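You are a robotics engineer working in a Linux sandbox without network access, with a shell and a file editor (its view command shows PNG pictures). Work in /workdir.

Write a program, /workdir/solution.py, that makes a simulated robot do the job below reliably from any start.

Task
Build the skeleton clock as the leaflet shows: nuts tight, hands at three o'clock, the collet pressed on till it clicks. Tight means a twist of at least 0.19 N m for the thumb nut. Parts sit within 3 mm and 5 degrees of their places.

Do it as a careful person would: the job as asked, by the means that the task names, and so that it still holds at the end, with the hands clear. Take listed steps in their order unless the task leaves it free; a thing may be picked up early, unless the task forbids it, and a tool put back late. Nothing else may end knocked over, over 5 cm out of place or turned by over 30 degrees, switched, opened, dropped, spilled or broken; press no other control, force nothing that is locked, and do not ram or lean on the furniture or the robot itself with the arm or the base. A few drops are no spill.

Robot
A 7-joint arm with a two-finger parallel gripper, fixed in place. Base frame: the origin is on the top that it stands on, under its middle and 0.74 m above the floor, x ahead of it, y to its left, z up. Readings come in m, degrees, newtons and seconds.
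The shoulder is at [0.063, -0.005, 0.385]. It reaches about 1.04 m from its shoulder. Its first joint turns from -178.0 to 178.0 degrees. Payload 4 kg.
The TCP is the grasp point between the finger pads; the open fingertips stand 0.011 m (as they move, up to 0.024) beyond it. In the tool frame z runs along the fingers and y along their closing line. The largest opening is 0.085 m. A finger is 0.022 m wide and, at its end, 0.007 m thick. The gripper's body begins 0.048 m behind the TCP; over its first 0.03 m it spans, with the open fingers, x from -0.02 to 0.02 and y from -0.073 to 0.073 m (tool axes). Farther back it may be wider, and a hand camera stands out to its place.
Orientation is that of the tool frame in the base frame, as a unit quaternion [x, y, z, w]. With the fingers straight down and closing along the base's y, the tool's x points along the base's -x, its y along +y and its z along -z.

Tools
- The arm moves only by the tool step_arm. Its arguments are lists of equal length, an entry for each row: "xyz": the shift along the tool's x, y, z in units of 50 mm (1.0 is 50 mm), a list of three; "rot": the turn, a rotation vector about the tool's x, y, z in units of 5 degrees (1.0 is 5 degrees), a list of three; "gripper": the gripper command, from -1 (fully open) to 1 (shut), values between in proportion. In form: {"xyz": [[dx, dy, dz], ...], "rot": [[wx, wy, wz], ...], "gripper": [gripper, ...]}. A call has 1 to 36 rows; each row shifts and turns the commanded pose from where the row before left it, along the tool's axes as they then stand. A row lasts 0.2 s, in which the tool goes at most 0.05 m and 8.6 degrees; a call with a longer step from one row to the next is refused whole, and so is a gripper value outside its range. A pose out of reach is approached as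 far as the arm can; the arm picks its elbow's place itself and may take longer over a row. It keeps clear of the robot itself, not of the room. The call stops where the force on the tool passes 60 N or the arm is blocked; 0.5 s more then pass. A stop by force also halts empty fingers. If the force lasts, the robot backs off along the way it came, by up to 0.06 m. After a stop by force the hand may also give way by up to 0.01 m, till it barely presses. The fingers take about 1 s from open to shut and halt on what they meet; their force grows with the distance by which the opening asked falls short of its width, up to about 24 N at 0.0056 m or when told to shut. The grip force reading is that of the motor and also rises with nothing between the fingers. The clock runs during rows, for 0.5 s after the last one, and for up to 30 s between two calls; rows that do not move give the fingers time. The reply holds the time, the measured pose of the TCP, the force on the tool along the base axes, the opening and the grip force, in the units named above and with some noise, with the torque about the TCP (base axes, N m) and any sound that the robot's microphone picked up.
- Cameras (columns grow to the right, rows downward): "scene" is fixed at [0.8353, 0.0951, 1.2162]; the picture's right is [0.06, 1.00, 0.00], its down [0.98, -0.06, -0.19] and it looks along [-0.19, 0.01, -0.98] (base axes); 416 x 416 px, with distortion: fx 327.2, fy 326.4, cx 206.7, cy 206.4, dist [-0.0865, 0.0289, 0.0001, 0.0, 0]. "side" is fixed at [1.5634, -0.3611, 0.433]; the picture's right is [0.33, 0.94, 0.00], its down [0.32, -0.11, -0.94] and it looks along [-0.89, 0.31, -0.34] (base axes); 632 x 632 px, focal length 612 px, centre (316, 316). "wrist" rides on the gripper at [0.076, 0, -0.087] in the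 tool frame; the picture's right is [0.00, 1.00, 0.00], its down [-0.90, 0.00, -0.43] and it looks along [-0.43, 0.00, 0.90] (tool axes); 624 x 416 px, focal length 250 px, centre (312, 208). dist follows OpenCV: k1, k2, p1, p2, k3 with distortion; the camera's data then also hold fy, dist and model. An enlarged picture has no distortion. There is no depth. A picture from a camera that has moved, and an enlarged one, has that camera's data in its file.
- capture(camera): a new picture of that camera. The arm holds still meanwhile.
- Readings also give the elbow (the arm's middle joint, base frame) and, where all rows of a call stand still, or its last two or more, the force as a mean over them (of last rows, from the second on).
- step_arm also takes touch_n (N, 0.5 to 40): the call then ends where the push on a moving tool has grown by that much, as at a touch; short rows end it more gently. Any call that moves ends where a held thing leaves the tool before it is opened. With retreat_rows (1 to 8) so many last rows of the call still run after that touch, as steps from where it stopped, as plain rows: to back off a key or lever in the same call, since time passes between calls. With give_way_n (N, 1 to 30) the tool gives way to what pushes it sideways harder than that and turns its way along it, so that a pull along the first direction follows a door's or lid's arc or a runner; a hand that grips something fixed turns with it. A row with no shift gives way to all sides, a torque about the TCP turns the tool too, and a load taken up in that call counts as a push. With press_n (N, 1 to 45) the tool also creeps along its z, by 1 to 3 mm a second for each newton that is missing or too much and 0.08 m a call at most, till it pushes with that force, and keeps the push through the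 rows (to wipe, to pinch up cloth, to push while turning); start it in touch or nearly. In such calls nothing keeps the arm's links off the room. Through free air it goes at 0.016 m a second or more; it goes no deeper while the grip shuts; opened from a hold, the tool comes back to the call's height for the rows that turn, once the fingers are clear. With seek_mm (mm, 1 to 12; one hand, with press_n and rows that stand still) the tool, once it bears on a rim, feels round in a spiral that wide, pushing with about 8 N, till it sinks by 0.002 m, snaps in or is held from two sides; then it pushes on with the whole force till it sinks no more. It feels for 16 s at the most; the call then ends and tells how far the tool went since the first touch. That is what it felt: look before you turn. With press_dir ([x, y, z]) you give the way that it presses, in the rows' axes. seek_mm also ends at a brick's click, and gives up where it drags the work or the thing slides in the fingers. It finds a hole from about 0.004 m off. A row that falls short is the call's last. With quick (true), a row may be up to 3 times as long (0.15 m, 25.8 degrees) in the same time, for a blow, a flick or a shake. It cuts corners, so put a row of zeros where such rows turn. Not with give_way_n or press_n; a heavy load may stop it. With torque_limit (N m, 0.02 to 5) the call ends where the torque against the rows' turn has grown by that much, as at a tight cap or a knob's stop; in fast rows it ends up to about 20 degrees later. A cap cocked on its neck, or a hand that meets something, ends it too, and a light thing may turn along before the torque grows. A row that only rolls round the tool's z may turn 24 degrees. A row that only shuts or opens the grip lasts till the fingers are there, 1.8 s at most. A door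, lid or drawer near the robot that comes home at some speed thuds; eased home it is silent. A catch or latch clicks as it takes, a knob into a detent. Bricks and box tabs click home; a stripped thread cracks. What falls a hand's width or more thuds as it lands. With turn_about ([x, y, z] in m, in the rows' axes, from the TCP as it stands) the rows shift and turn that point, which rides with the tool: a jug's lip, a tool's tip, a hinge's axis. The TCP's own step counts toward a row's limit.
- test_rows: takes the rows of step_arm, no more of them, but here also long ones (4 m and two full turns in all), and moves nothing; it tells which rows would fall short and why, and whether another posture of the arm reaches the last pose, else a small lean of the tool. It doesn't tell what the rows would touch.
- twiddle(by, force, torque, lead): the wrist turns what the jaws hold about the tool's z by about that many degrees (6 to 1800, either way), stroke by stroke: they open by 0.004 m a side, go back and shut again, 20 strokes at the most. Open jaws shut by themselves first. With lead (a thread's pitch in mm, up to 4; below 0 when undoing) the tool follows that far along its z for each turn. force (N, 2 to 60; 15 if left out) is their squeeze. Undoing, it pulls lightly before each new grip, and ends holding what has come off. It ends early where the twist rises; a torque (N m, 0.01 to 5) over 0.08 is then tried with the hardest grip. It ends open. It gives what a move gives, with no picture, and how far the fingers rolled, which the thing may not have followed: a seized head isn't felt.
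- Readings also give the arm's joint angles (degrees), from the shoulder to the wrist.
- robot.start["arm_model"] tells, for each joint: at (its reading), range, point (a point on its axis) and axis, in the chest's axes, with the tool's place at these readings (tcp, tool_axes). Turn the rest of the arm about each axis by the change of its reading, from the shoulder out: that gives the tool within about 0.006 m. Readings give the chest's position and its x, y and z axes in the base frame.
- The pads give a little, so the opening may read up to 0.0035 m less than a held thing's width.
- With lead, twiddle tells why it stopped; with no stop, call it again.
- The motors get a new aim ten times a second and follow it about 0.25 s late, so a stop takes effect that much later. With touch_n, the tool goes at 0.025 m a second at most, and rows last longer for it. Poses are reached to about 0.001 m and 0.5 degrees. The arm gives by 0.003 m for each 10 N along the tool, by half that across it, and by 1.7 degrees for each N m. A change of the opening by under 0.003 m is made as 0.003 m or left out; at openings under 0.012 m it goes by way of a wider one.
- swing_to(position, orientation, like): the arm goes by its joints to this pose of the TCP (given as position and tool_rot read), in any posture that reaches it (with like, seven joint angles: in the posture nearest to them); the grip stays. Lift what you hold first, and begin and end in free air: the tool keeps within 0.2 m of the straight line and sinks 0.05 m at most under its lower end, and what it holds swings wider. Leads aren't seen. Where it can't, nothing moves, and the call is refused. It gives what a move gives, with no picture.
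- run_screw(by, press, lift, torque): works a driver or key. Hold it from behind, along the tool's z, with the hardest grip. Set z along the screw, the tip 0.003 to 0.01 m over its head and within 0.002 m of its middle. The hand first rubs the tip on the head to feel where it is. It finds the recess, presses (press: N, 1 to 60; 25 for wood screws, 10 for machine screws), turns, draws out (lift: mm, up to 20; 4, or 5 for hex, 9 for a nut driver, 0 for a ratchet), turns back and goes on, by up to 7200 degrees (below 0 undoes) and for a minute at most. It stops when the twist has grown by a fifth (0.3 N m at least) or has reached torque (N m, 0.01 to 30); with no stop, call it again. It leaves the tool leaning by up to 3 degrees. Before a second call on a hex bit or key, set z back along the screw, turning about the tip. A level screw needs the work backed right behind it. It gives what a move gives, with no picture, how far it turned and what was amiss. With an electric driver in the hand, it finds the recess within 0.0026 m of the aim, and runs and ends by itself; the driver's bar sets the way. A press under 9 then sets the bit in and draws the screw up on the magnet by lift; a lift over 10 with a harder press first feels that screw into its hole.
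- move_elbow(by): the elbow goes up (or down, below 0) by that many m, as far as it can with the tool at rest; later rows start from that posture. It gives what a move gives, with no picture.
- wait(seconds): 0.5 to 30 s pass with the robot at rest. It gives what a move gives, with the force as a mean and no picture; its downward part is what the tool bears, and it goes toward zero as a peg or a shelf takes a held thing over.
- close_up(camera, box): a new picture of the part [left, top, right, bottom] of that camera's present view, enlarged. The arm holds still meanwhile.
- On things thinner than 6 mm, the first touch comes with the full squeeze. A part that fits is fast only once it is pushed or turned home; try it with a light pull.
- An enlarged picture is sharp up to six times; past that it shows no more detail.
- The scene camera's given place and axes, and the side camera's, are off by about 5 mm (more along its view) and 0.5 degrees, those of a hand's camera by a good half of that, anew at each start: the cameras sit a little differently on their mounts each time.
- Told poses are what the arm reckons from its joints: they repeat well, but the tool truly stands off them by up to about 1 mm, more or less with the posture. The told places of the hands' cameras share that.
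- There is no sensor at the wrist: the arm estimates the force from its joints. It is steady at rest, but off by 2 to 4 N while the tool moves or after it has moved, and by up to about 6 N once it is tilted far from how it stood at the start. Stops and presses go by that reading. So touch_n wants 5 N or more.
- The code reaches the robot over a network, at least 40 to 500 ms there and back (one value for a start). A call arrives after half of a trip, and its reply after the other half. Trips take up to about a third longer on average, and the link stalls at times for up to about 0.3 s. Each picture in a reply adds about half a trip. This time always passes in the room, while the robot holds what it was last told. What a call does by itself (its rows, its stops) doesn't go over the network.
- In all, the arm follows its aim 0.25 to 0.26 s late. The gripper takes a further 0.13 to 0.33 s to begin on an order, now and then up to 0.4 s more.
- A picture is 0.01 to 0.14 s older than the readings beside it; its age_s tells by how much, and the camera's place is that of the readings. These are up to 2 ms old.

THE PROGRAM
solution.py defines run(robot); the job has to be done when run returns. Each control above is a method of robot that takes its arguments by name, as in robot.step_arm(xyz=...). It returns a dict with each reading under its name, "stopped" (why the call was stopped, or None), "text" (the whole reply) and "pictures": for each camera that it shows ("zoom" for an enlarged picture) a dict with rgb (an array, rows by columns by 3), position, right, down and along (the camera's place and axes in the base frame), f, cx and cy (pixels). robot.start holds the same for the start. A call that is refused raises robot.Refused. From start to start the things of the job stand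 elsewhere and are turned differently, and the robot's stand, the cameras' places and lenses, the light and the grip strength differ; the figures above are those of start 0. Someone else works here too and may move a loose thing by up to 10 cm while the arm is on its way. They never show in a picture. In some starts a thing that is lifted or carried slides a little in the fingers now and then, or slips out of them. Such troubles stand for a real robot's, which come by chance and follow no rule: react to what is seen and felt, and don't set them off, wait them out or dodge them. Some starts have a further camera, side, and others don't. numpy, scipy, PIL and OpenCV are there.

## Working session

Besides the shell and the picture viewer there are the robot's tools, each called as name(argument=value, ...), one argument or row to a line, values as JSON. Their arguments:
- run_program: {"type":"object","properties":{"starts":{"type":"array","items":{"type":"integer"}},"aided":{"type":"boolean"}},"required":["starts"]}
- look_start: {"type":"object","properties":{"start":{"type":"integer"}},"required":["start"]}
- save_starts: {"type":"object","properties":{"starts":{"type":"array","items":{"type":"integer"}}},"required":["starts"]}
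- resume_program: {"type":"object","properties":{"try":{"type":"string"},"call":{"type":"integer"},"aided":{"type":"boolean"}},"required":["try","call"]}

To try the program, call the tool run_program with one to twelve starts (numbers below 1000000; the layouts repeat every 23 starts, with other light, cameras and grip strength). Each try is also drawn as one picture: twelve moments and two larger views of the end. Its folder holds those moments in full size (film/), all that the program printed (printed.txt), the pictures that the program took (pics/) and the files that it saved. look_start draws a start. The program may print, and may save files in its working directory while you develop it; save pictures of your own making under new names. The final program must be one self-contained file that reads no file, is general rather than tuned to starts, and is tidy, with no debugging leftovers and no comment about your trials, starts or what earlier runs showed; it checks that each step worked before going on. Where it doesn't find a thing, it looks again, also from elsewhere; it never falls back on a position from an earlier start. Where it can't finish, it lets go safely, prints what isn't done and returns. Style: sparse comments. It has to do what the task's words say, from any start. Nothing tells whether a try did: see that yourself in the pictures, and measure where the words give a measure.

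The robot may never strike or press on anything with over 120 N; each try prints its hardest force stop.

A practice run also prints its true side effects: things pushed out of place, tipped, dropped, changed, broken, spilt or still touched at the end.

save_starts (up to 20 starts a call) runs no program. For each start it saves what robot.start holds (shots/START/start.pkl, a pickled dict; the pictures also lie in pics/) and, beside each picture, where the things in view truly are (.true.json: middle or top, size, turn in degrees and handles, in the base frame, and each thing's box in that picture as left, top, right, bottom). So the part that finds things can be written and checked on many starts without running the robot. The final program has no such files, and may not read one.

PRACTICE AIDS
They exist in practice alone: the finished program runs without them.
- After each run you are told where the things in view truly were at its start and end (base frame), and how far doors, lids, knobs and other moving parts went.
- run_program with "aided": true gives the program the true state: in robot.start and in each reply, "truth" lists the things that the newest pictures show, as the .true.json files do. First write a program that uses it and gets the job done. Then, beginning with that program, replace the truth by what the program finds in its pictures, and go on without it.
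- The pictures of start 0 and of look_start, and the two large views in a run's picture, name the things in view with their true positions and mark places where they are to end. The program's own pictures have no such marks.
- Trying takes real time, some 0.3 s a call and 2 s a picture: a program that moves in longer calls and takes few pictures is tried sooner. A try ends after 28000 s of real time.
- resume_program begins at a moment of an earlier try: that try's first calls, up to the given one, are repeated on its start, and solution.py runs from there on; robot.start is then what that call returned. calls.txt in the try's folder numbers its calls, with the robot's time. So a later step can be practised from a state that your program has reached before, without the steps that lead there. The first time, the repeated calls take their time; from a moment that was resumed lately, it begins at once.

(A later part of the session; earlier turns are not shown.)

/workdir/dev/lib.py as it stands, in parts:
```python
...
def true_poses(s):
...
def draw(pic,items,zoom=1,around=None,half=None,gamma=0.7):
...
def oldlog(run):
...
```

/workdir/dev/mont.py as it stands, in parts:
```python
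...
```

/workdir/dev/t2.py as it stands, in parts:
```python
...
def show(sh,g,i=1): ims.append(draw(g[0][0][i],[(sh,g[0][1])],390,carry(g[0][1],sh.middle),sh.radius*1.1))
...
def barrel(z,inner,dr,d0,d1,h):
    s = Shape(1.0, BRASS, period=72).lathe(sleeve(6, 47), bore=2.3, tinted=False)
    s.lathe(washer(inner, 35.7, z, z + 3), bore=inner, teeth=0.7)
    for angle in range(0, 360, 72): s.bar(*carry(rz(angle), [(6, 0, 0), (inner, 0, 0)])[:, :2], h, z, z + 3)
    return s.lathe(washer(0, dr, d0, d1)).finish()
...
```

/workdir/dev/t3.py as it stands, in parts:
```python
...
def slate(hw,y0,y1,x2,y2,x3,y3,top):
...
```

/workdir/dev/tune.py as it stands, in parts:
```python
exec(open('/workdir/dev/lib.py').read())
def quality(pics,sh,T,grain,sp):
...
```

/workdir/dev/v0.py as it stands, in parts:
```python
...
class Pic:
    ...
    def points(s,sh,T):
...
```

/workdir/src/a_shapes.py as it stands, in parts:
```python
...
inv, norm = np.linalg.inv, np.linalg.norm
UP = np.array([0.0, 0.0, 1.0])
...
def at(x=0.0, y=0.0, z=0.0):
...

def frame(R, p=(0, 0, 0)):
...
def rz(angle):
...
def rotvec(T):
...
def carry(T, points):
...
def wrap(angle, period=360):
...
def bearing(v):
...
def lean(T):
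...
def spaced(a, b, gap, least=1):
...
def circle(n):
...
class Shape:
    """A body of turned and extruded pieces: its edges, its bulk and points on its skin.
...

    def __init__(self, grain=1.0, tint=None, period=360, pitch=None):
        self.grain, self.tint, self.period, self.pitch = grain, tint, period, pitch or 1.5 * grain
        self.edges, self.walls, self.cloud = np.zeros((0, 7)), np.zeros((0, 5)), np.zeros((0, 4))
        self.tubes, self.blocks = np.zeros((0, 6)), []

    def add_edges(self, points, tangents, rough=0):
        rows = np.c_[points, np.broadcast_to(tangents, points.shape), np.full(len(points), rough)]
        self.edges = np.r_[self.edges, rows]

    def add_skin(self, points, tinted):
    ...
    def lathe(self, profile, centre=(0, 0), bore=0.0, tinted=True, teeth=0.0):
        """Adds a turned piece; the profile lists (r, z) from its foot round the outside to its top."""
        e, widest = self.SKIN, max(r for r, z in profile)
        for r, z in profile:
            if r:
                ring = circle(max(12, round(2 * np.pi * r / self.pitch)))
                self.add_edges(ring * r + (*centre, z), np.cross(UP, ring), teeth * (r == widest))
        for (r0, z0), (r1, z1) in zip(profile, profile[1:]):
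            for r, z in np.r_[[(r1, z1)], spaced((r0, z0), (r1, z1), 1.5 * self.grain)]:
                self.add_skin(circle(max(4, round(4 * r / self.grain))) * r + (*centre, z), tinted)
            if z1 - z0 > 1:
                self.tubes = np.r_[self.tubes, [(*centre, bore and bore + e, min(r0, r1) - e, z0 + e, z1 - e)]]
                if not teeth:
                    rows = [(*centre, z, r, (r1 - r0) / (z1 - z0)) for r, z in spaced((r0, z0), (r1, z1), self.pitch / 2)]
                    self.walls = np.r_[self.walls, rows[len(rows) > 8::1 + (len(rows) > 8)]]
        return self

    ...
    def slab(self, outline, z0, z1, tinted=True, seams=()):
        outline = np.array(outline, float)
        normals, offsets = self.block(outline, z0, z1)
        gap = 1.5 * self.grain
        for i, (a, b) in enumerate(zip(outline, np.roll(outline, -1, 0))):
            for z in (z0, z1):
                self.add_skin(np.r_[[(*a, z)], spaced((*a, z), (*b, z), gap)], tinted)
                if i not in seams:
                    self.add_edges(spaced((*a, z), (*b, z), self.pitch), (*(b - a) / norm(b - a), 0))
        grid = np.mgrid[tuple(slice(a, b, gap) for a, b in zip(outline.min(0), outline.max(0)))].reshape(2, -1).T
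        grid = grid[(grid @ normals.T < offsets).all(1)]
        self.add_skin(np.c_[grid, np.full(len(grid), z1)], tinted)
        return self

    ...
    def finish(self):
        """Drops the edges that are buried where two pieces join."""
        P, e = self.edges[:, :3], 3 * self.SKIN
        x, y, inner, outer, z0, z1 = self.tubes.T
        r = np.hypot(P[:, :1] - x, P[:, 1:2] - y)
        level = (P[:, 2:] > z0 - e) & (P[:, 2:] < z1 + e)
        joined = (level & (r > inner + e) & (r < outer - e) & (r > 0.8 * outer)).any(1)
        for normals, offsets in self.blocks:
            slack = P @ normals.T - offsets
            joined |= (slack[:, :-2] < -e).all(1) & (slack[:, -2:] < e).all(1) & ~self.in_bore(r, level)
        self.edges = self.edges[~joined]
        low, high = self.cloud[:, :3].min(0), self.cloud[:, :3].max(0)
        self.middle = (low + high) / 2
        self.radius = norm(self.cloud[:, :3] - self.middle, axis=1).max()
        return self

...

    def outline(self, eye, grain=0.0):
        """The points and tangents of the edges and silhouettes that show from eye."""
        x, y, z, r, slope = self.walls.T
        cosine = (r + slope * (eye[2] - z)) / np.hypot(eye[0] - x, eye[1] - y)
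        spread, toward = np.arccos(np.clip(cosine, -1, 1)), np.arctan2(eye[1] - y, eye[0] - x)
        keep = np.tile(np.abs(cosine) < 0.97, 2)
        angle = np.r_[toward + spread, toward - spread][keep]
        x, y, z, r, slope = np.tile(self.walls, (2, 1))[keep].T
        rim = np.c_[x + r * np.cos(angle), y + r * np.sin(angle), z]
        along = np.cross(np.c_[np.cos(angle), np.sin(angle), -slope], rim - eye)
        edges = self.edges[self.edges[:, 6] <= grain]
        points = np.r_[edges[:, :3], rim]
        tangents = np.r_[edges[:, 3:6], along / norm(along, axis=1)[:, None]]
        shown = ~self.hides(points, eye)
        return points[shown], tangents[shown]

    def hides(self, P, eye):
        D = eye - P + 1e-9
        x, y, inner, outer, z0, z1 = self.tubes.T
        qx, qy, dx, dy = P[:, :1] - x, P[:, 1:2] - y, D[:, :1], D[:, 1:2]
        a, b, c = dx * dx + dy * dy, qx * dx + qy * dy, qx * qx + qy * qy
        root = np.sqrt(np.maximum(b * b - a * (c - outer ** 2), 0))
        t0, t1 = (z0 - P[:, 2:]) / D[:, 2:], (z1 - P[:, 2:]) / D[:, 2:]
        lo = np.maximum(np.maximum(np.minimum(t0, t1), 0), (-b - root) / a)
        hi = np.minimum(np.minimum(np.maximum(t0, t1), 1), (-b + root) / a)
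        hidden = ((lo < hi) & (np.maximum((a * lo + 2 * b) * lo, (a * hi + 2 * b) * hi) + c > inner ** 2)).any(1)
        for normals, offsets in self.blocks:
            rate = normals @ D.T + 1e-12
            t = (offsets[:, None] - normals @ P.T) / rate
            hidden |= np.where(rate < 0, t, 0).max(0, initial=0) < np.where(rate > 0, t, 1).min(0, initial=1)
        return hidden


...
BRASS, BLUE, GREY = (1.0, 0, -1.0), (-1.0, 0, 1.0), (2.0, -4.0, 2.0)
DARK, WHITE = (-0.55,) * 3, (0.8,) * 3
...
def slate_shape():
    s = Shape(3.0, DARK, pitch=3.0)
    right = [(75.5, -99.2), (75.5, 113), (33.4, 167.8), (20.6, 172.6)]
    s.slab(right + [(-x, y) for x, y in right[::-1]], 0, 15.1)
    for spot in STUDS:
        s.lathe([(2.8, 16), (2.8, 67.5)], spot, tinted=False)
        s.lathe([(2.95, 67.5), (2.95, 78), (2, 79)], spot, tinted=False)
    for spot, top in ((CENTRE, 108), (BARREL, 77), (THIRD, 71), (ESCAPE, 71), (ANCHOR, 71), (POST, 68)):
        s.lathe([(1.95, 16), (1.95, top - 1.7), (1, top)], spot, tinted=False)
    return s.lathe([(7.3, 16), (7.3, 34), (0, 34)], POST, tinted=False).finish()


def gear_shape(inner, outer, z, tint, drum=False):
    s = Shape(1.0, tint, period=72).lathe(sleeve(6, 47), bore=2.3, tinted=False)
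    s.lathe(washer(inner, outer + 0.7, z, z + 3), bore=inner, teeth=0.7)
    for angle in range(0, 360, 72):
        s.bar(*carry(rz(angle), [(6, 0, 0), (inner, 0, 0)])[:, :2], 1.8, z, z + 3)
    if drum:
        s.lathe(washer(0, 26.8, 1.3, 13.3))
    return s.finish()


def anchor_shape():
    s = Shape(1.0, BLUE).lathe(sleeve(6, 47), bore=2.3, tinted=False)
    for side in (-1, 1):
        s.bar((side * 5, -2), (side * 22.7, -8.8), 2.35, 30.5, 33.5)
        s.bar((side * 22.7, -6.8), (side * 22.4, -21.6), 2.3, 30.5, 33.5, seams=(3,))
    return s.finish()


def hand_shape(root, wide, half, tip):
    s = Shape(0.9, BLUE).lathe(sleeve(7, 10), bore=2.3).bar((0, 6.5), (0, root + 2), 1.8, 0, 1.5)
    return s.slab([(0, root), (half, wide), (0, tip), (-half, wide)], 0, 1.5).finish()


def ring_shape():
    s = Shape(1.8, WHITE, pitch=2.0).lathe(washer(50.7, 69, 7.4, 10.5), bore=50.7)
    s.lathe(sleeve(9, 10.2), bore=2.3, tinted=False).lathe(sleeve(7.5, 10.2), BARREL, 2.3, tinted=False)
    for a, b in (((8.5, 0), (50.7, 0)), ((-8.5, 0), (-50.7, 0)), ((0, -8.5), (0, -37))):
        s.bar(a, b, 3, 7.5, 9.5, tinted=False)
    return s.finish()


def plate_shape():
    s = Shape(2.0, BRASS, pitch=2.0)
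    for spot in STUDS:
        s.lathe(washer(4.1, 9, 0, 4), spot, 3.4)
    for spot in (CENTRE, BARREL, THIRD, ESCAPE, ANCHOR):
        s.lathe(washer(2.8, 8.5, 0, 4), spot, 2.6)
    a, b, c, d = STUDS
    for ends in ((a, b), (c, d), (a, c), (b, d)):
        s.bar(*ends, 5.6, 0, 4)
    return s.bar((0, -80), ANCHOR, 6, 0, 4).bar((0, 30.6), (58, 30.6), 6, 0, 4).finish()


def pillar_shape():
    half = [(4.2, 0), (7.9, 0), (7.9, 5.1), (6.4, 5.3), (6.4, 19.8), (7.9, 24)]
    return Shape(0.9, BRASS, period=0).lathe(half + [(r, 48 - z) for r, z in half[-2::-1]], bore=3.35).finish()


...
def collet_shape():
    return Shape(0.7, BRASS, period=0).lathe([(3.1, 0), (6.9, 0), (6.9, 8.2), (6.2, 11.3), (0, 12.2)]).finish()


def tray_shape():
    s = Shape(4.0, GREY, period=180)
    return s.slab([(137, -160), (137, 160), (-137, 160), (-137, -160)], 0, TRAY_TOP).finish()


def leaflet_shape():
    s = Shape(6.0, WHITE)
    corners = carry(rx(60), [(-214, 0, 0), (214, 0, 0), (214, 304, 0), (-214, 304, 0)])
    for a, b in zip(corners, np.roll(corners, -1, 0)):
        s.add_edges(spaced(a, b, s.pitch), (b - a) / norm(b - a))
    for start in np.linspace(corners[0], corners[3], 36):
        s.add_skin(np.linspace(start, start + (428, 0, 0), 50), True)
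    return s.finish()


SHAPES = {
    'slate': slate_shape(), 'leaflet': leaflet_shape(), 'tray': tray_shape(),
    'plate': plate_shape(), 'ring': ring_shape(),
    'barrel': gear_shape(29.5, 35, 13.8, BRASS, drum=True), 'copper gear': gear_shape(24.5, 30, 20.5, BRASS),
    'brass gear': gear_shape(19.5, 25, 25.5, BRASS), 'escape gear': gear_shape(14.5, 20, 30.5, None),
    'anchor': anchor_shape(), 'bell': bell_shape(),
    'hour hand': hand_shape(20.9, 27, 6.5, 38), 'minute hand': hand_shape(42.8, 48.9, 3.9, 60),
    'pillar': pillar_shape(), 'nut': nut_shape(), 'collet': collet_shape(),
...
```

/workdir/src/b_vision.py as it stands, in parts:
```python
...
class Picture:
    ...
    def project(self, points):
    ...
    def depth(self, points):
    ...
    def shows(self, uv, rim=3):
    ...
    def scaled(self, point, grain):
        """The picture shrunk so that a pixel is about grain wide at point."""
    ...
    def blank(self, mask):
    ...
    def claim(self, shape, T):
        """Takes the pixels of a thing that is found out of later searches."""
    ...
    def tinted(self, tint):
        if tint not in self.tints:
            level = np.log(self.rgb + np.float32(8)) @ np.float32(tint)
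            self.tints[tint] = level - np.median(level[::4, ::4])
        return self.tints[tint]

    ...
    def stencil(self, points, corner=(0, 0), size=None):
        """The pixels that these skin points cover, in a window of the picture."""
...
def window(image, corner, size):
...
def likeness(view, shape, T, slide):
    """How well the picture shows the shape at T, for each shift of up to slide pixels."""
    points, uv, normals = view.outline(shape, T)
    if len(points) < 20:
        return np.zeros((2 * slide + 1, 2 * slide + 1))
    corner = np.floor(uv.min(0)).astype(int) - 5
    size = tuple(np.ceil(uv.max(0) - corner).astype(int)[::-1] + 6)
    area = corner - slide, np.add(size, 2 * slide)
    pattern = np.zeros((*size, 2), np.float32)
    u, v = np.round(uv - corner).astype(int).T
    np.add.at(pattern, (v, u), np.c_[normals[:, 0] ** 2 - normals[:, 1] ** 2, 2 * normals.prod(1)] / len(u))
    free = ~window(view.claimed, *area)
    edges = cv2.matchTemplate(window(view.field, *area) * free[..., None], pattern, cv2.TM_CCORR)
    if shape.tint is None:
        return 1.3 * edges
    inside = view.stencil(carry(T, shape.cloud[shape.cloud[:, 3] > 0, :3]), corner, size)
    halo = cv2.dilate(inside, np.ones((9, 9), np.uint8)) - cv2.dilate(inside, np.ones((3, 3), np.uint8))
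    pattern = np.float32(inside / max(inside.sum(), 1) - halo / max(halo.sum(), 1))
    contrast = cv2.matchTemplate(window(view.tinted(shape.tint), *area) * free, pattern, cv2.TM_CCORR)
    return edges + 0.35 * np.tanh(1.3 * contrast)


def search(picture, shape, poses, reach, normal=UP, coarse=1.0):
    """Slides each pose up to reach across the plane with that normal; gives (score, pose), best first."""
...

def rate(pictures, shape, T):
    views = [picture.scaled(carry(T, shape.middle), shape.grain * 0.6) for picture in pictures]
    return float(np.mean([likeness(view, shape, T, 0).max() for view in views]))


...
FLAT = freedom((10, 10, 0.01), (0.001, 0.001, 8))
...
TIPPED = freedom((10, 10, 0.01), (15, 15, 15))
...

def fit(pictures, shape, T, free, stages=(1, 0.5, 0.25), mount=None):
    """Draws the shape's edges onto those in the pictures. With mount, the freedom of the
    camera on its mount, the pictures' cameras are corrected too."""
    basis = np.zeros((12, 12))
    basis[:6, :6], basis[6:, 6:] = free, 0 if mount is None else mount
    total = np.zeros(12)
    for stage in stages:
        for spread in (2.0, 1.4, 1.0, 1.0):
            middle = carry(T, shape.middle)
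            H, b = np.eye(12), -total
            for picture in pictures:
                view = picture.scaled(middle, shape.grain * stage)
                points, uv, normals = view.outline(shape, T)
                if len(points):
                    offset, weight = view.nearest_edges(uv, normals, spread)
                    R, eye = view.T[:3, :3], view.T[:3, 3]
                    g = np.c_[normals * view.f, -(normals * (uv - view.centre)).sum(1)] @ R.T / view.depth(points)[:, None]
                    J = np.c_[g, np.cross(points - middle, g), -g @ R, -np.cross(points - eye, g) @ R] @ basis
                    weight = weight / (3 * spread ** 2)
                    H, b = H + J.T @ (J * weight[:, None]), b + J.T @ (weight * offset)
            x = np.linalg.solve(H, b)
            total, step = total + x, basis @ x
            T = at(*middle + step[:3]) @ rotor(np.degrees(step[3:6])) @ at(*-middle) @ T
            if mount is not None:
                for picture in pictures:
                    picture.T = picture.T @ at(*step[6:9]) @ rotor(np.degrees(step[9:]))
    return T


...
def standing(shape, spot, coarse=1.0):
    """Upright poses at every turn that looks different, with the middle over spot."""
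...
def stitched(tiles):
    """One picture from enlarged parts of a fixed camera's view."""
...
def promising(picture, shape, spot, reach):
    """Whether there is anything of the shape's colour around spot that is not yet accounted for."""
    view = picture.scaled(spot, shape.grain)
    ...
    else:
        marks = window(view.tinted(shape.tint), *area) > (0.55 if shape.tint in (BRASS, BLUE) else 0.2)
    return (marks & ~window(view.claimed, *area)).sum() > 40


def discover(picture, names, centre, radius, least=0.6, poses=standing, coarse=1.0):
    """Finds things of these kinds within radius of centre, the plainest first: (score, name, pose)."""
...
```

View /workdir/tmp/m.png

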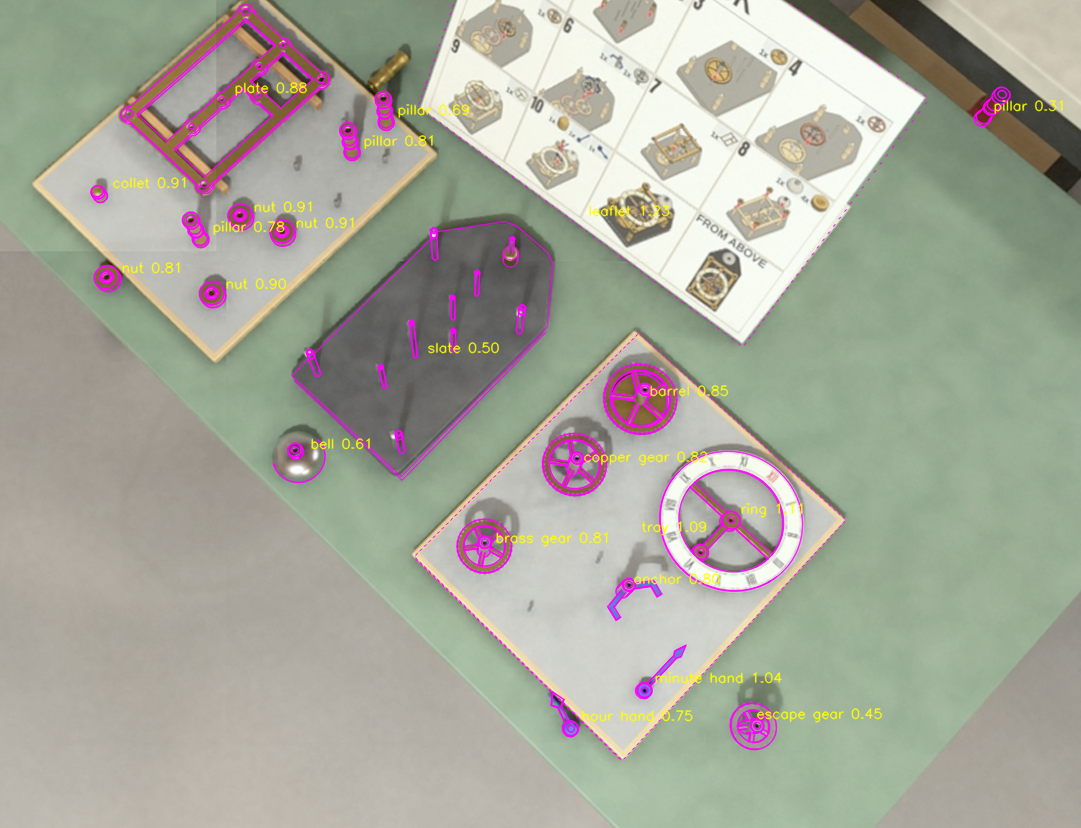

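```bash
cd /workdir; python3 - <<'E'
p='src/a_shapes.py'; s=open(p).read()
s=s.replace("""    def __init__(self, grain=1.0, tint=None, period=360, pitch=None):
        self.grain, self.tint, self.period, self.pitch = grain, tint, period, pitch or 1.5 * grain
        self.edges, self.walls, self.cloud = np.zeros((0, 7)), np.zeros((0, 5)), np.zeros((0, 4))
        self.tubes, self.blocks = np.zeros((0, 6)), []

    def add_edges(self, points, tangents, rough=0):
        rows = np.c_[points, np.broadcast_to(tangents, points.shape), np.full(len(points), rough)]
        self.edges = np.r_[self.edges, rows]
""","""    def __init__(self, grain, tint, period=360, pitch=1.4):
        self.grain, self.tint, self.period, self.pitch = grain, tint, period, pitch
        self.edges, self.walls, self.cloud = np.zeros((0, 8)), np.zeros((0, 5)), np.zeros((0, 4))
        self.tubes, self.blocks = np.zeros((0, 6)), []

    def add_edges(self, points, tangents, pixels=(0, 99)):
        \"\"\"pixels is the range of pixel sizes at which these edges show.\"\"\"
        rows = np.c_[points, np.broadcast_to(tangents, points.shape), np.tile(pixels, (len(points), 1))]
        self.edges = np.r_[self.edges, rows]
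""")
s=s.replace("np.cross(UP, ring), teeth * (r == widest))","np.cross(UP, ring), (teeth * (r == widest), r / 2.5))")
s=s.replace("spaced((r0, z0), (r1, z1), 1.5 * self.grain)]:","spaced((r0, z0), (r1, z1), self.pitch)]:").replace("circle(max(4, round(4 * r / self.grain)))","circle(max(4, round(6 * r / self.pitch)))")
s=s.replace("""                    rows = [(*centre, z, r, (r1 - r0) / (z1 - z0)) for r, z in spaced((r0, z0), (r1, z1), self.pitch / 2)]
                    self.walls = np.r_[self.walls, rows[len(rows) > 8::1 + (len(rows) > 8)]]""","""                    heights = spaced((r0, z0), (r1, z1), self.pitch, least=3)
                    self.walls = np.r_[self.walls, [(*centre, z, r, (r1 - r0) / (z1 - z0)) for r, z in heights]]""")
s=s.replace("        gap = 1.5 * self.grain\n","        gap = self.pitch\n")
s=s.replace("""    def outline(self, eye, grain=0.0):
        \"\"\"The points and tangents of the edges and silhouettes that show from eye.\"\"\"
        x, y, z, r, slope = self.walls.T
""","""    def outline(self, eye, pixel):
        \"\"\"The points and tangents of the edges and silhouettes that show from eye at that pixel size.\"\"\"
        stride = max(1, round(1.6 * pixel / self.pitch))
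        walls = self.walls[self.walls[:, 3] > 2.5 * pixel][::stride]
        edges = self.edges[(self.edges[:, 6] <= pixel) & (pixel < self.edges[:, 7])][::stride]
        x, y, z, r, slope = walls.T
""")
s=s.replace("np.tile(self.walls, (2, 1))[keep].T","np.tile(walls, (2, 1))[keep].T").replace("        edges = self.edges[self.edges[:, 6] <= grain]\n","")
s=s.replace("shown = ~self.hides(points, eye)","shown = ~self.hides(points, eye, pixel)").replace("def hides(self, P, eye):","def hides(self, P, eye, pixel=0.0):")
s=s.replace("        x, y, inner, outer, z0, z1 = self.tubes.T\n        qx","        x, y, inner, outer, z0, z1 = self.tubes[self.tubes[:, 3] > 2 * pixel].T\n        qx")
s=s.replace("s = Shape(3.0, DARK, pitch=3.0)","s = Shape(7.0, DARK, pitch=2.5)").replace("s = Shape(1.8, WHITE, pitch=2.0)","s = Shape(2.5, WHITE, pitch=2.0)").replace("Shape(2.0, BRASS, pitch=2.0)","Shape(3.3, BRASS, pitch=2.0)")
s=s.replace("Shape(4.0, GREY, period=180)","Shape(8.0, GREY, period=180, pitch=4.0)").replace("Shape(6.0, WHITE)","Shape(12.0, WHITE, pitch=9.0)").replace("s = Shape(1.0, tint, period=72)","s = Shape(1.2, tint, period=72)")
s=s.replace("s = Shape(1.0, BLUE)","s = Shape(1.2, BLUE)").replace("s = Shape(0.9, BLUE)","s = Shape(1.2, BLUE)").replace("Shape(0.9, BRASS","Shape(1.0, BRASS").replace("Shape(0.7, BRASS, period=0)","Shape(0.8, BRASS, period=0, pitch=1.0)")
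open(p,'w').write(s)

p='src/b_vision.py'; s=open(p).read()
s=s.replace("""    np.add.at(pattern, (v, u), np.c_[normals[:, 0] ** 2 - normals[:, 1] ** 2, 2 * normals.prod(1)] / len(u))
""","""    pattern[v, u] = np.c_[normals[:, 0] ** 2 - normals[:, 1] ** 2, 2 * normals.prod(1)]
    pattern /= max(pattern.any(2).sum(), 25)
""")
s=s.replace("if len(points) < 20:","if len(points) < 12:")
s=s.replace("""    inside = view.stencil(carry(T, shape.cloud[shape.cloud[:, 3] > 0, :3]), corner, size)""","""    inside = view.stencil(carry(T, shape.painted), corner, size)""")
s=s.replace("""def rate(pictures, shape, T):
    views = [picture.scaled(carry(T, shape.middle), shape.grain * 0.6) for picture in pictures]""","""def rate(pictures, shape, T):
    views = [picture.scaled(carry(T, shape.middle), shape.grain * 0.5) for picture in pictures]""")
s=s.replace("""def fit(pictures, shape, T, free, stages=(1, 0.5, 0.25), mount=None):
    \"\"\"Draws the shape's edges onto those in the pictures. With mount, the freedom of the
    camera on its mount, the pictures' cameras are corrected too.\"\"\"""","""def fit(pictures, shape, T, free, first=None, last=0.25, mount=None):
    \"\"\"Draws the shape's edges onto those in the pictures, at pixel sizes from first down to last.
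    With mount, the freedom of the camera on its mount, the pictures' cameras are corrected too.\"\"\"
    first = first or shape.grain
    last = min(first, max(last, min(picture.depth(T[:3, 3]) / picture.f for picture in pictures)))""")
s=s.replace("    for stage in stages:\n        for spread in (2.0, 1.4, 1.0, 1.0):","    for pixel in np.geomspace(first, last, 1 + int(np.ceil(np.log2(first / last) - 0.2))):\n        for spread in (2.0, 1.3, 1.0):").replace("picture.scaled(middle, shape.grain * stage)","picture.scaled(middle, pixel)")
s=s.replace("FLAT if poses is standing else TIPPED, (coarse, 0.6))","FLAT if poses is standing else TIPPED, shape.grain * coarse, shape.grain / 3)")
s=s.replace("reach = min(max(35, 30 * SHAPES[name].grain), radius)","reach = min(int(np.clip(35 * SHAPES[name].grain, 35, 160)), radius)")
s=s.replace("""        return rate([picture], shape, T), T
""","""        whole = picture.shows(picture.project(carry(T, shape.cloud[::9, :3]))).mean()
        return rate([picture], shape, T) * whole, T
""")
s=s.replace("""    half = int(reach * view.f / max(view.depth(spot), 30)) + 1
""","""    half = int((reach + 3) * view.f / max(view.depth(spot), 30)) + 1
""")
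s=s.replace("    return (marks & ~window(view.claimed, *area)).sum() > 40","    return (marks & ~window(view.claimed, *area)).sum() > 30")
s+='''

def keep_to_table(picture, slate):
    """Blanks all that lies well outside the surface that the slate rests on."""
    view = picture.scaled(slate[:3, 3], 5)
    colour = np.log(view.rgb + np.float32(8))
    hue = colour - colour.mean(2, keepdims=True)
    uv = view.project(carry(slate, circle(60) * (100, 165, 0) + (0, 36, 0)))
    u, v = np.round(uv[view.shows(uv)]).astype(int).T
    alike = np.uint8(norm(hue - np.median(hue[v, u], axis=0), axis=2) < 0.09)
    alike = cv2.morphologyEx(alike, cv2.MORPH_OPEN, np.ones((5, 5), np.uint8))
    _, labels, stats, _ = cv2.connectedComponentsWithStats(cv2.dilate(alike, np.ones((15, 15), np.uint8)))
    top = np.zeros_like(alike)
    if len(stats) > 1:
        hull = cv2.convexHull(cv2.findNonZero(np.uint8(labels == 1 + stats[1:, cv2.CC_STAT_AREA].argmax())))
        picture.blank(cv2.fillConvexPoly(top, hull, 1) == 0)
'''
s=s.replace("""    def blank(self, mask):
        if mask.any():
            self.claimed = cv2.resize(np.uint8(mask), self.rgb.shape[1::-1], interpolation=cv2.INTER_NEAREST) > 0
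""","""    def blank(self, mask):
        if mask.any():
            self.claimed |= cv2.resize(np.uint8(mask), self.rgb.shape[1::-1], interpolation=cv2.INTER_NEAREST) > 0
            for view in self.sizes.values():
                view.blank(self.claimed)
""")
s=s.replace("""        middle = carry(T, shape.middle)
        view = self.scaled(middle, shape.grain)
        mask = cv2.resize(view.stencil(carry(T, shape.cloud[:, :3])), self.rgb.shape[1::-1])
        width = 2 * int((1.5 + shape.grain) * self.f / max(self.depth(middle), 30)) + 1
        self.claimed |= cv2.dilate(mask, np.ones((width, width), np.uint8)) > 0
        for view in self.sizes.values():
            view.blank(self.claimed)
""","""        view = self.scaled(carry(T, shape.middle), shape.pitch * 0.7)
        self.blank(cv2.dilate(view.stencil(carry(T, shape.cloud[:, :3])), np.ones((5, 5), np.uint8)))
""")
open(p,'w').write(s)
p='src/a_shapes.py'; s=open(p).read()
s=s.replace("""        self.middle = (low + high) / 2
""","""        self.middle, self.painted = (low + high) / 2, self.cloud[self.cloud[:, 3] > 0, :3]
""")
open(p,'w').write(s)
E
cat > dev/t4.py <<'E'
exec(open('/workdir/dev/lib.py').read())
st=int(sys.argv[1]); L,P=oldlog(f'009_start{st}')
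W=stitched(P[1:10]); TP=true_poses(st); F=[]
def rep(f,t0):
    for sc,n,T in f:
        c=[norm(T[:2,3]-t[:2,3]) for k,t,_ in TP if k==n]
        print(f'{n}:{sc:.2f}/{min(c) if c else -1:.0f}',end=' ')
    F.extend(f); print('t %.1f'%(time.time()-t0))
t0=time.time(); f=discover(W,['slate','leaflet'],(450,0),700,0.4); rep(f,t0)
S=[T for _,n,T in f if n=='slate'][0]; c=S[:2,3]
t0=time.time(); W2=stitched(P[1:10]); rep(discover(W2,['tray','tray'],c,500,0.4),t0); keep_to_table(W,S)
t0=time.time(); rep(discover(W,['plate','ring'],c,650,0.4),t0)
names=['barrel','copper gear','brass gear','escape gear','anchor','bell','hour hand','minute hand','collet']+['pillar']*4+['nut']*4
t0=time.time(); rep(discover(W,names,c,700,0.3),t0)
im=draw(W,[(SHAPES[n],T) for _,n,T in F],1.0); im[W.claimed]//=2
for sc,n,T in F: cv2.putText(im,f'{n} {sc:.2f}',tuple((W.project(T[:3,3])).astype(int)+(12,-8)),0,0.45,(255,255,0),1,cv2.LINE_AA)
cv2.imwrite('tmp/m.png',im[:,:,::-1])
E
for s in 13 14 1; do python3 dev/t4.py $s; done
```

```text
leaflet:1.19/-1 slate:0.97/10 t 4.5
t 0.1
ring:1.11/11 plate:0.93/21 t 9.8
minute hand:1.04/10 nut:0.92/51 nut:0.92/76 nut:0.91/13 collet:0.90/-1 barrel:0.86/13 copper gear:0.85/12 brass gear:0.84/11 anchor:0.83/11 nut:0.82/138 hour hand:0.80/15 pillar:0.79/14 pillar:0.78/12 pillar:0.69/14 bell:0.61/11 escape gear:0.48/8 pillar:0.31/630 t 13.8
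leaflet:1.14/-1 slate:1.00/7 t 4.4
t 0.1
ring:1.16/8 plate:0.96/11 t 9.0
minute hand:1.10/6 hour hand:1.09/6 nut:0.97/7 nut:0.96/223 nut:0.94/57 nut:0.94/181 collet:0.94/-1 anchor:0.90/7 copper gear:0.86/6 barrel:0.86/7 pillar:0.84/12 brass gear:0.81/6 pillar:0.77/8 pillar:0.76/7 pillar:0.64/7 bell:0.56/7 escape gear:0.50/5 t 14.3
leaflet:1.07/-1 slate:0.96/8 t 3.9
t 0.1
ring:1.17/4 plate:0.98/4 t 9.8
minute hand:1.07/4 collet:1.06/-1 hour hand:1.06/6 nut:0.93/165 nut:0.92/57 nut:0.90/148 pillar:0.86/4 barrel:0.85/4 copper gear:0.84/3 pillar:0.82/8 brass gear:0.82/3 pillar:0.76/4 bell:0.64/3 pillar:0.59/128 nut:0.58/738 anchor:0.32/37 t 15.4
```

View /workdir/tmp/m.png

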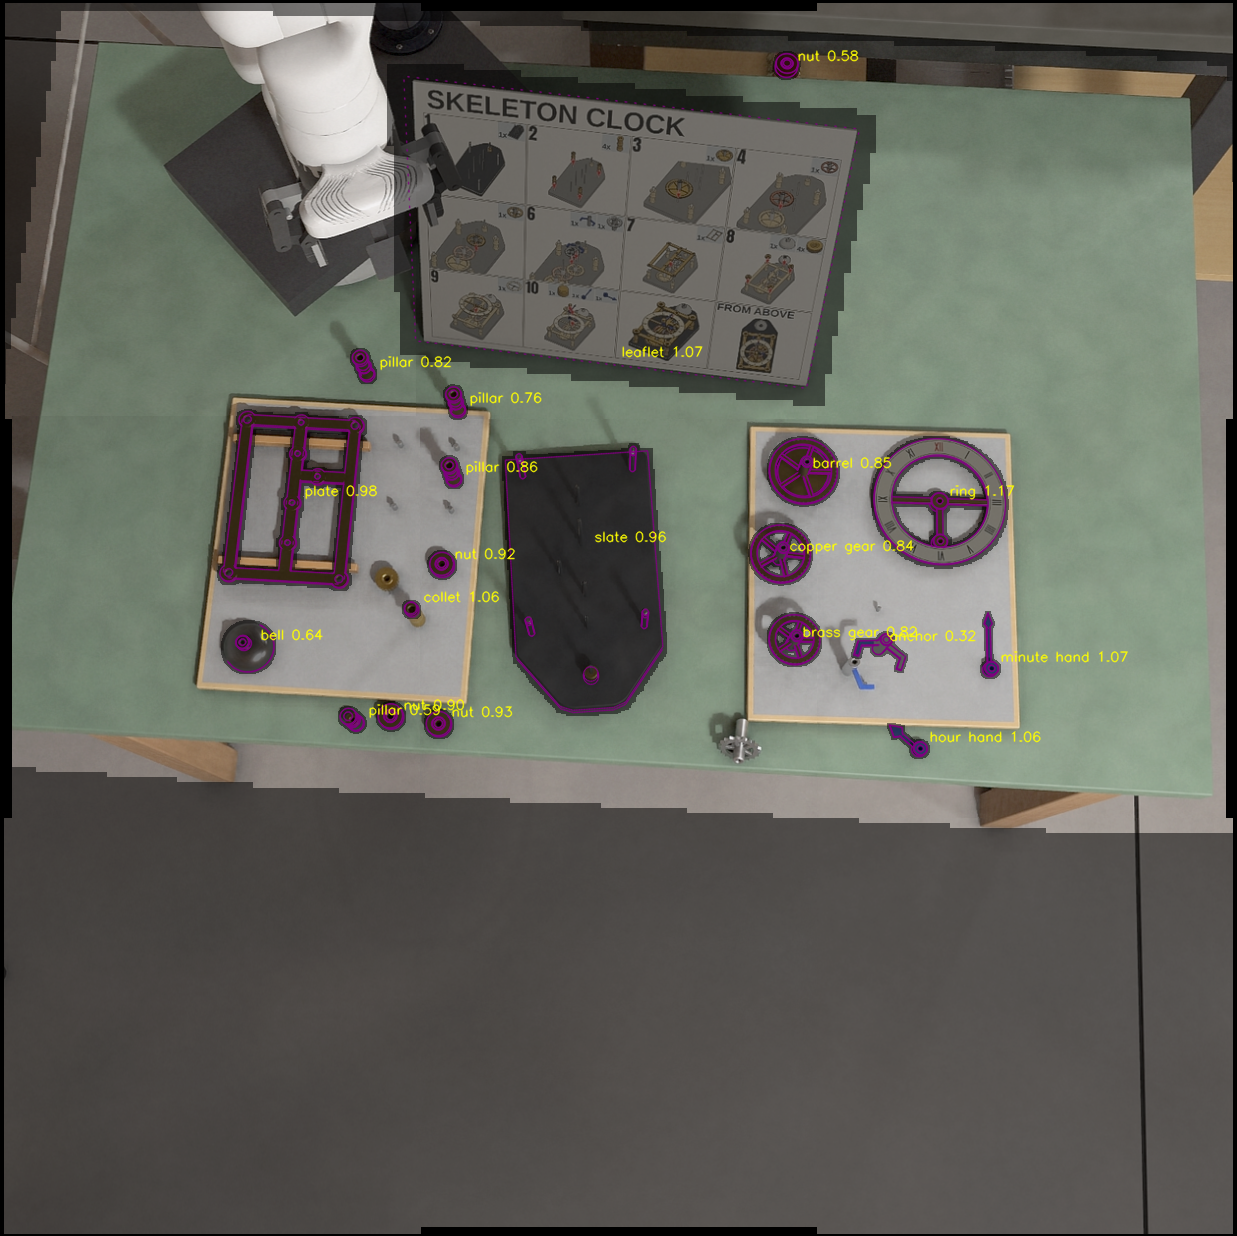

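```bash
cd /workdir; cat > dev/t5.py <<'E'
exec(open('/workdir/dev/lib.py').read())
L,P=oldlog('009_start1'); W=stitched(P[1:10]); TP=true_poses(1)
for k in ('anchor','nut'):
    T=[t for n,t,_ in TP if n==k][0]; sh=SHAPES[k]; spot=T[:3,3]*(1,1,0)+(20,20,5)
    r=search(W,sh,standing(sh,spot),40); print(k,promising(W,sh,spot,40),[(round(s,2),(t[:2,3]-T[:2,3]).round(),round(wrap(yaw(t)-yaw(T)))) for s,t in r[:3]], rate([W],sh,fit([W],sh,r[0][1],FLAT)))
    uv=W.project(carry(T,sh.middle)).astype(int); t=window(W.tinted(sh.tint),uv-25,(50,50)); print(np.percentile(t,[50,90,95,99]))
for st in (1,13,14):
    L,P=oldlog(f'009_start{st}'); W=stitched(P[1:10])
    for k in ('anchor','minute hand','pillar','barrel','copper gear','plate','nut'):
        T=[t for n,t,_ in true_poses(st) if n==k][0]; sh=SHAPES[k]; T=fit([W],sh,search(W,sh,[T],25)[0][1],FLAT)
        m=W.stencil(carry(T,sh.painted))>0; print(k,np.percentile(W.tinted(sh.tint)[m],[10,50,90]),end=' ')
    print()
import cProfile,pstats
pr=cProfile.Profile(); pr.enable(); discover(W,['plate','ring'],(500,0),400,0.4); pr.disable(); pstats.Stats(pr).sort_stats('tottime').print_stats(8)
E
python3 dev/t5.py | cut -c1-220 | grep -v '^$'
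```

```text
anchor True [(0.83, array([ 0., -4.]), 0), (0.77, array([-1., -2.]), -5), (0.74, array([ 1., -4.]), 6)] 0.8956660032272339
[0.08 0.57 1.11 1.27]
nut True [(0.92, array([26., 50.]), 135)] 0.9205228090286255
[-0.05  0.88  0.99  1.17]
anchor [0.32 0.98 1.26] minute hand [0.36 1.03 1.27] pillar [0.22 0.68 0.88] barrel [0.21 0.84 1.03] copper gear [0.15 0.68 0.93] plate [0.4  0.95 1.05] nut [0.17 0.87 1.08] 
anchor [0.36 0.82 1.19] minute hand [0.38 0.86 1.19] pillar [0.18 0.7  1.06] barrel [0.22 0.83 1.  ] copper gear [0.1  0.52 0.84] plate [0.39 0.9  0.99] nut [0.17 0.75 1.06] 
anchor [0.4  1.08 1.27] minute hand [0.4  1.08 1.25] pillar [0.19 0.68 0.86] barrel [0.23 0.87 1.03] copper gear [0.15 0.74 0.94] plate [0.43 0.92 1.  ] nut [0.2  0.85 1.1 ] 
         1130474 function calls (1130461 primitive calls) in 8.747 seconds
   Ordered by: internal time
   List reduced from 176 to 8 due to restriction <8>
   ncalls  tottime  percall  cumtime  percall filename:lineno(function)
     4090    4.229    0.001    4.229    0.001 {matchTemplate}
     2225    0.648    0.000    0.746    0.000 /workdir/src/a_shapes.py:191(hides)
     2045    0.455    0.000    7.930    0.004 /workdir/src/b_vision.py:120(likeness)
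    41788    0.445    0.000    0.445    0.000 {method 'reduce' of 'numpy.ufunc' objects}
     8604    0.340    0.000    0.342    0.000 /workdir/src/b_vision.py:18(project)
     2225    0.306    0.000    1.606    0.001 /workdir/src/a_shapes.py:173(outline)
     2047    0.196    0.000    0.558    0.000 /workdir/src/b_vision.py:103(stencil)
```

```bash
cd /workdir; python3 - <<'E'
p='src/b_vision.py'; s=open(p).read()
s=s.replace("""            self.tints[tint] = level - np.median(level[::4, ::4])
""","""            usual = np.median(level[::4, ::4])
            hued = tint in (BRASS, BLUE)
            self.tints[tint] = np.clip((level - np.clip(usual, -0.2, 0.2) - 0.2) / 0.45, 0, 1) if hued else level - usual
""")
s=s.replace("""    pattern = np.float32(inside / max(inside.sum(), 1) - halo / max(halo.sum(), 1))
""","""    pattern = np.float32(inside / max(inside.sum(), 1) - halo / max(halo.sum(), 1))
""")
s=s.replace("    return edges + 0.35 * np.tanh(1.3 * contrast)","    return 0.9 * edges + 0.5 * np.clip(contrast, -1, 1)").replace("np.ones((9, 9), np.uint8)) - cv2","np.ones((11, 11), np.uint8)) - cv2")
s=s.replace("> (0.55 if shape.tint in (BRASS, BLUE) else 0.2)","> (0.8 if shape.tint in (BRASS, BLUE) else 0.3)")
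i=s.index("def discover"); j=s.index("def keep_to_table")
s=s[:i]+'''def discover(picture, names, centre, radius, least, poses=standing, coarse=1.0):
    """Finds things of these kinds within radius of centre, the plainest first: (score, name, pose)."""
    def best_in(name, spot, reach):
        shape, spot = SHAPES[name], np.array(spot)
        if not promising(picture, shape, spot, reach):
            return 0, None
        rated = [(0, None)]
        for score, T in search(picture, shape, poses(shape, spot, coarse), reach + 2, coarse=coarse)[:2]:
            if score > 0.7 * least:
                T = fit([picture], shape, T, FLAT if poses is standing else TIPPED, shape.grain * coarse, shape.grain / 3)
                whole = picture.shows(picture.project(carry(T, shape.cloud[::9, :3]))).mean()
                rated.append((rate([picture], shape, T) * whole, T))
        return max(rated, key=lambda pair: pair[0])

    def evidence(cell):
        return (cells[cell][0] - least) * np.sqrt(SHAPES[cell[0]].radius)

    cells, grid = {}, at(centre[0], centre[1], 5) @ rz(bearing(picture.T[:2, 0]))
    for name in set(names):
        reach = min(int(np.clip(35 * SHAPES[name].grain, 35, 160)), radius)
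        count = (radius + reach - 1) // (2 * reach)
        for x, y in 2 * reach * (np.indices((2 * count + 1,) * 2).reshape(2, -1).T - count):
            cell = name, tuple(carry(grid, (x, y, 0))), reach
            if np.hypot(x, y) < radius + reach:
                cells[cell] = best_in(*cell)
    names, found = list(names), []
    while cells and evidence(max(cells, key=evidence)) > 0:
        name = max(cells, key=evidence)[0]
        score, T = cells[max(cells, key=evidence)]
        found.append((score, name, T))
        names.remove(name)
        picture.claim(SHAPES[name], T)
        for cell, (_, other) in list(cells.items()):
            if cell[0] not in names:
                del cells[cell]
            elif other is not None and norm(other[:2, 3] - T[:2, 3]) < SHAPES[name].radius + SHAPES[cell[0]].radius + 10:
                cells[cell] = best_in(*cell)
    return found


'''+s[j:]
s=s.replace("""    half = int((reach + 3) * view.f""","""    if view.depth(spot) < 30:
        return False
    half = int((reach + 3) * view.f""").replace("/ max(view.depth(spot), 30)) + 1\n    area","/ view.depth(spot)) + 1\n    area")
s=s.replace("np.ones((15, 15), np.uint8)))\n    top","np.ones((9, 9), np.uint8)))\n    top")
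open(p,'w').write(s)
p='src/a_shapes.py'; s=open(p).read()
s=s.replace("Shape(2.5, WHITE","Shape(3.3, WHITE")
open(p,'w').write(s)
p='dev/t4.py'; s=open(p).read()
s=s.replace("t0=time.time(); rep(discover(W,names,c,700,0.3),t0)","""t0=time.time(); rep(discover(W,names,c,700,0.4),t0)
""").replace("rep(discover(W2,['tray','tray'],c,500,0.4),t0)","rep(discover(W2,['tray'],c,500,0.4),t0)")
open(p,'w').write(s)
E
for s in 13 14 1; do python3 dev/t4.py $s; done
```

```text
leaflet:1.26/-1 slate:1.02/10 t 5.0
t 0.1
ring:1.22/11 plate:0.98/21 t 7.6
minute hand:1.13/10 barrel:0.93/13 anchor:0.94/11 copper gear:0.87/12 brass gear:0.85/11 pillar:0.84/14 pillar:0.82/12 nut:0.97/76 hour hand:0.83/15 nut:0.96/13 nut:0.95/51 pillar:0.75/14 nut:0.88/137 collet:0.93/-1 bell:0.61/11 escape gear:0.48/8 t 10.3
leaflet:1.21/-1 slate:1.05/7 t 5.0
t 0.1
ring:1.22/8 plate:1.00/11 t 8.0
minute hand:1.18/6 hour hand:1.19/6 barrel:0.94/7 anchor:0.99/7 copper gear:0.91/6 pillar:0.90/12 brass gear:0.86/6 nut:1.03/223 nut:1.02/7 nut:1.02/181 pillar:0.84/7 nut:1.00/57 pillar:0.80/8 collet:0.98/-1 pillar:0.71/7 bell:0.56/7 escape gear:0.50/5 t 12.6
leaflet:1.26/-1 slate:0.99/8 t 4.4
t 0.1
ring:1.24/4 plate:1.00/4 t 8.0
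minute hand:1.15/4 hour hand:1.14/6 barrel:0.93/4 anchor:0.99/3 copper gear:0.88/3 pillar:0.91/4 pillar:0.90/8 pillar:0.90/4 brass gear:0.86/3 nut:1.01/165 pillar:0.84/4 nut:0.97/57 collet:1.09/-1 nut:0.96/3 nut:0.94/147 bell:0.64/3 t 16.3
```

```bash
cd /workdir; cat > dev/t6.py <<'E'
exec(open('/workdir/dev/lib.py').read())
MOUNT=frame(np.array([[0, 1, 0], [-0.9028, 0, -0.43], [-0.43, 0, 0.9028]]).T,(76.2,0,-86.5))
for run in ('006_start0','007_start10'):
    L,P=oldlog(run)
    for i in list(range(0,32,3))+[32,37,42,47]:
        l,p=L[i],P[i]; T=frame(l['R'],l['p']*1000); S=p.T@inv(MOUNT); D=inv(T)@S
        print(i,'p',T[:3,3].round(),'yaw %.0f'%bearing(T[:2,0]),'lean %.0f'%(180-lean(T)),'world',S[:3,3]-T[:3,3],'tool',D[:3,3],'rot',rotvec(D))
E
python3 dev/t6.py
```

```text
0 p [343. 315.  88.] yaw 90 lean 0 world [-0.21  0.8   0.8 ] tool [ 0.8 -0.2 -0.8] rot [ 0.01  0.08 -0.16]
3 p [350. 400.  89.] yaw 45 lean 0 world [ 0.16 -0.01 -0.46] tool [0.11 0.12 0.46] rot [-0.01 -0.09  0.19]
6 p [448. 291.  88.] yaw 0 lean 0 world [-0.36  0.27  0.12] tool [-0.36 -0.27 -0.12] rot [-0.01  0.06 -0.14]
9 p [436. 351.  88.] yaw 90 lean 0 world [-0.39  0.66 -0.08] tool [ 0.66 -0.39  0.07] rot [-0.09 -0.01 -0.04]
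12 p [383. 115.  88.] yaw 90 lean 0 world [-0.29  0.74 -0.04] tool [ 0.74 -0.29  0.03] rot [ 0.03  0.03 -0.06]
15 p [387. 196.  88.] yaw 45 lean 0 world [-0.33  0.67 -0.03] tool [ 0.24 -0.71  0.03] rot [ 0.08 -0.01  0.19]
18 p [584. 146.  88.] yaw 0 lean 0 world [-0.45  0.35 -0.29] tool [-0.45 -0.35  0.3 ] rot [-0.05  0.11 -0.17]
21 p [397. 200.  88.] yaw 90 lean 0 world [0.01 0.11 0.07] tool [ 0.11  0.01 -0.07] rot [-0.05  0.2  -0.05]
24 p [332. -50.  88.] yaw 91 lean 0 world [-0.11  1.27  0.21] tool [ 1.27 -0.1  -0.21] rot [ 0.03 -0.17  0.27]
27 p [336.  31.  88.] yaw 46 lean 0 world [-0.71  0.53 -0.31] tool [-0.12 -0.88  0.31] rot [ 0.02 -0.13  0.11]
30 p [376. 148.  88.] yaw -0 lean 0 world [-0.09  0.95  0.09] tool [-0.09 -0.95 -0.08] rot [-0.03  0.01 -0.01]
32 p [514. -63. 188.] yaw 45 lean 0 world [-0.62  1.32  0.17] tool [ 0.5  -1.37 -0.17] rot [-0.14  0.07  0.05]
37 p [599.  22. 169.] yaw 45 lean 0 world [-0.18  0.7  -0.48] tool [ 0.36 -0.62  0.47] rot [-0.02  0.07  0.05]
42 p [555.  41. 168.] yaw 90 lean 0 world [-0.47  0.67 -0.3 ] tool [ 0.67 -0.47  0.29] rot [0.05 0.09 0.15]
47 p [526.   6. 168.] yaw 135 lean 0 world [-0.28  0.42 -0.09] tool [0.49 0.1  0.09] rot [ 0.05 -0.08  0.09]
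0 p [ 363. -406.   88.] yaw 90 lean 0 world [-1.13 -0.14 -0.25] tool [-0.14 -1.13  0.25] rot [ 0.04  0.03 -0.11]
3 p [ 379. -240.   87.] yaw 76 lean 0 world [-0.8  -0.79  0.23] tool [-0.96 -0.59 -0.23] rot [ 0.08 -0.02  0.06]
6 p [ 369. -163.   88.] yaw 78 lean 0 world [-0.72 -0.58 -0.14] tool [-0.72 -0.58  0.13] rot [ 0.12 -0.08  0.1 ]
9 p [ 316. -312.   88.] yaw 90 lean 0 world [-0.73 -0.51 -0.3 ] tool [-0.51 -0.74  0.3 ] rot [-0.01 -0.07  0.08]
12 p [ 368. -471.   88.] yaw 90 lean 0 world [-1.07 -0.53 -0.13] tool [-0.52 -1.08  0.13] rot [ 0.05 -0.08  0.19]
15 p [ 386. -285.   88.] yaw 77 lean 0 world [-0.82 -0.55  0.08] tool [-0.73 -0.67 -0.08] rot [ 0.11 -0.1   0.07]
18 p [ 274. -350.  156.] yaw 135 lean 0 world [-0.57 -0.47  0.36] tool [ 0.07 -0.74 -0.36] rot [ 0.08  0.06 -0.02]
21 p [ 169. -351.  156.] yaw 47 lean 0 world [-0.51 -0.58  0.04] tool [-0.77  0.03 -0.04] rot [ 0.05 -0.14 -0.06]
24 p [ 169. -351.  156.] yaw 47 lean 0 world [-0.51 -0.58  0.04] tool [-0.77  0.02 -0.04] rot [ 0.05 -0.14 -0.06]
27 p [ 268. -243.  156.] yaw 47 lean 0 world [-1.04 -1.27  0.48] tool [-1.64  0.1  -0.47] rot [-0.11  0.09  0.02]
30 p [ 268. -243.  156.] yaw 47 lean 0 world [-1.05 -1.27  0.38] tool [-1.65  0.09 -0.38] rot [-0.1   0.09  0.02]
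32 p [ 267. -244.  156.] yaw 47 lean 0 world [-0.85 -0.47  0.08] tool [-0.92 -0.31 -0.08] rot [-0.01 -0.12  0.03]
37 p [ 268. -245.  158.] yaw 47 lean 0 world [-0.67 -0.48  0.1 ] tool [-0.8  -0.16 -0.1 ] rot [-0.01 -0.13  0.03]
42 p [ 268. -245.  158.] yaw 47 lean 1 world [-0.56 -0.58 -0.13] tool [-0.8  -0.01  0.12] rot [ 0.05 -0.13  0.13]
47 p [ 268. -245.  158.] yaw 47 lean 1 world [-0.66 -0.58 -0.13] tool [-0.87 -0.09  0.12] rot [ 0.05 -0.13  0.13]
```

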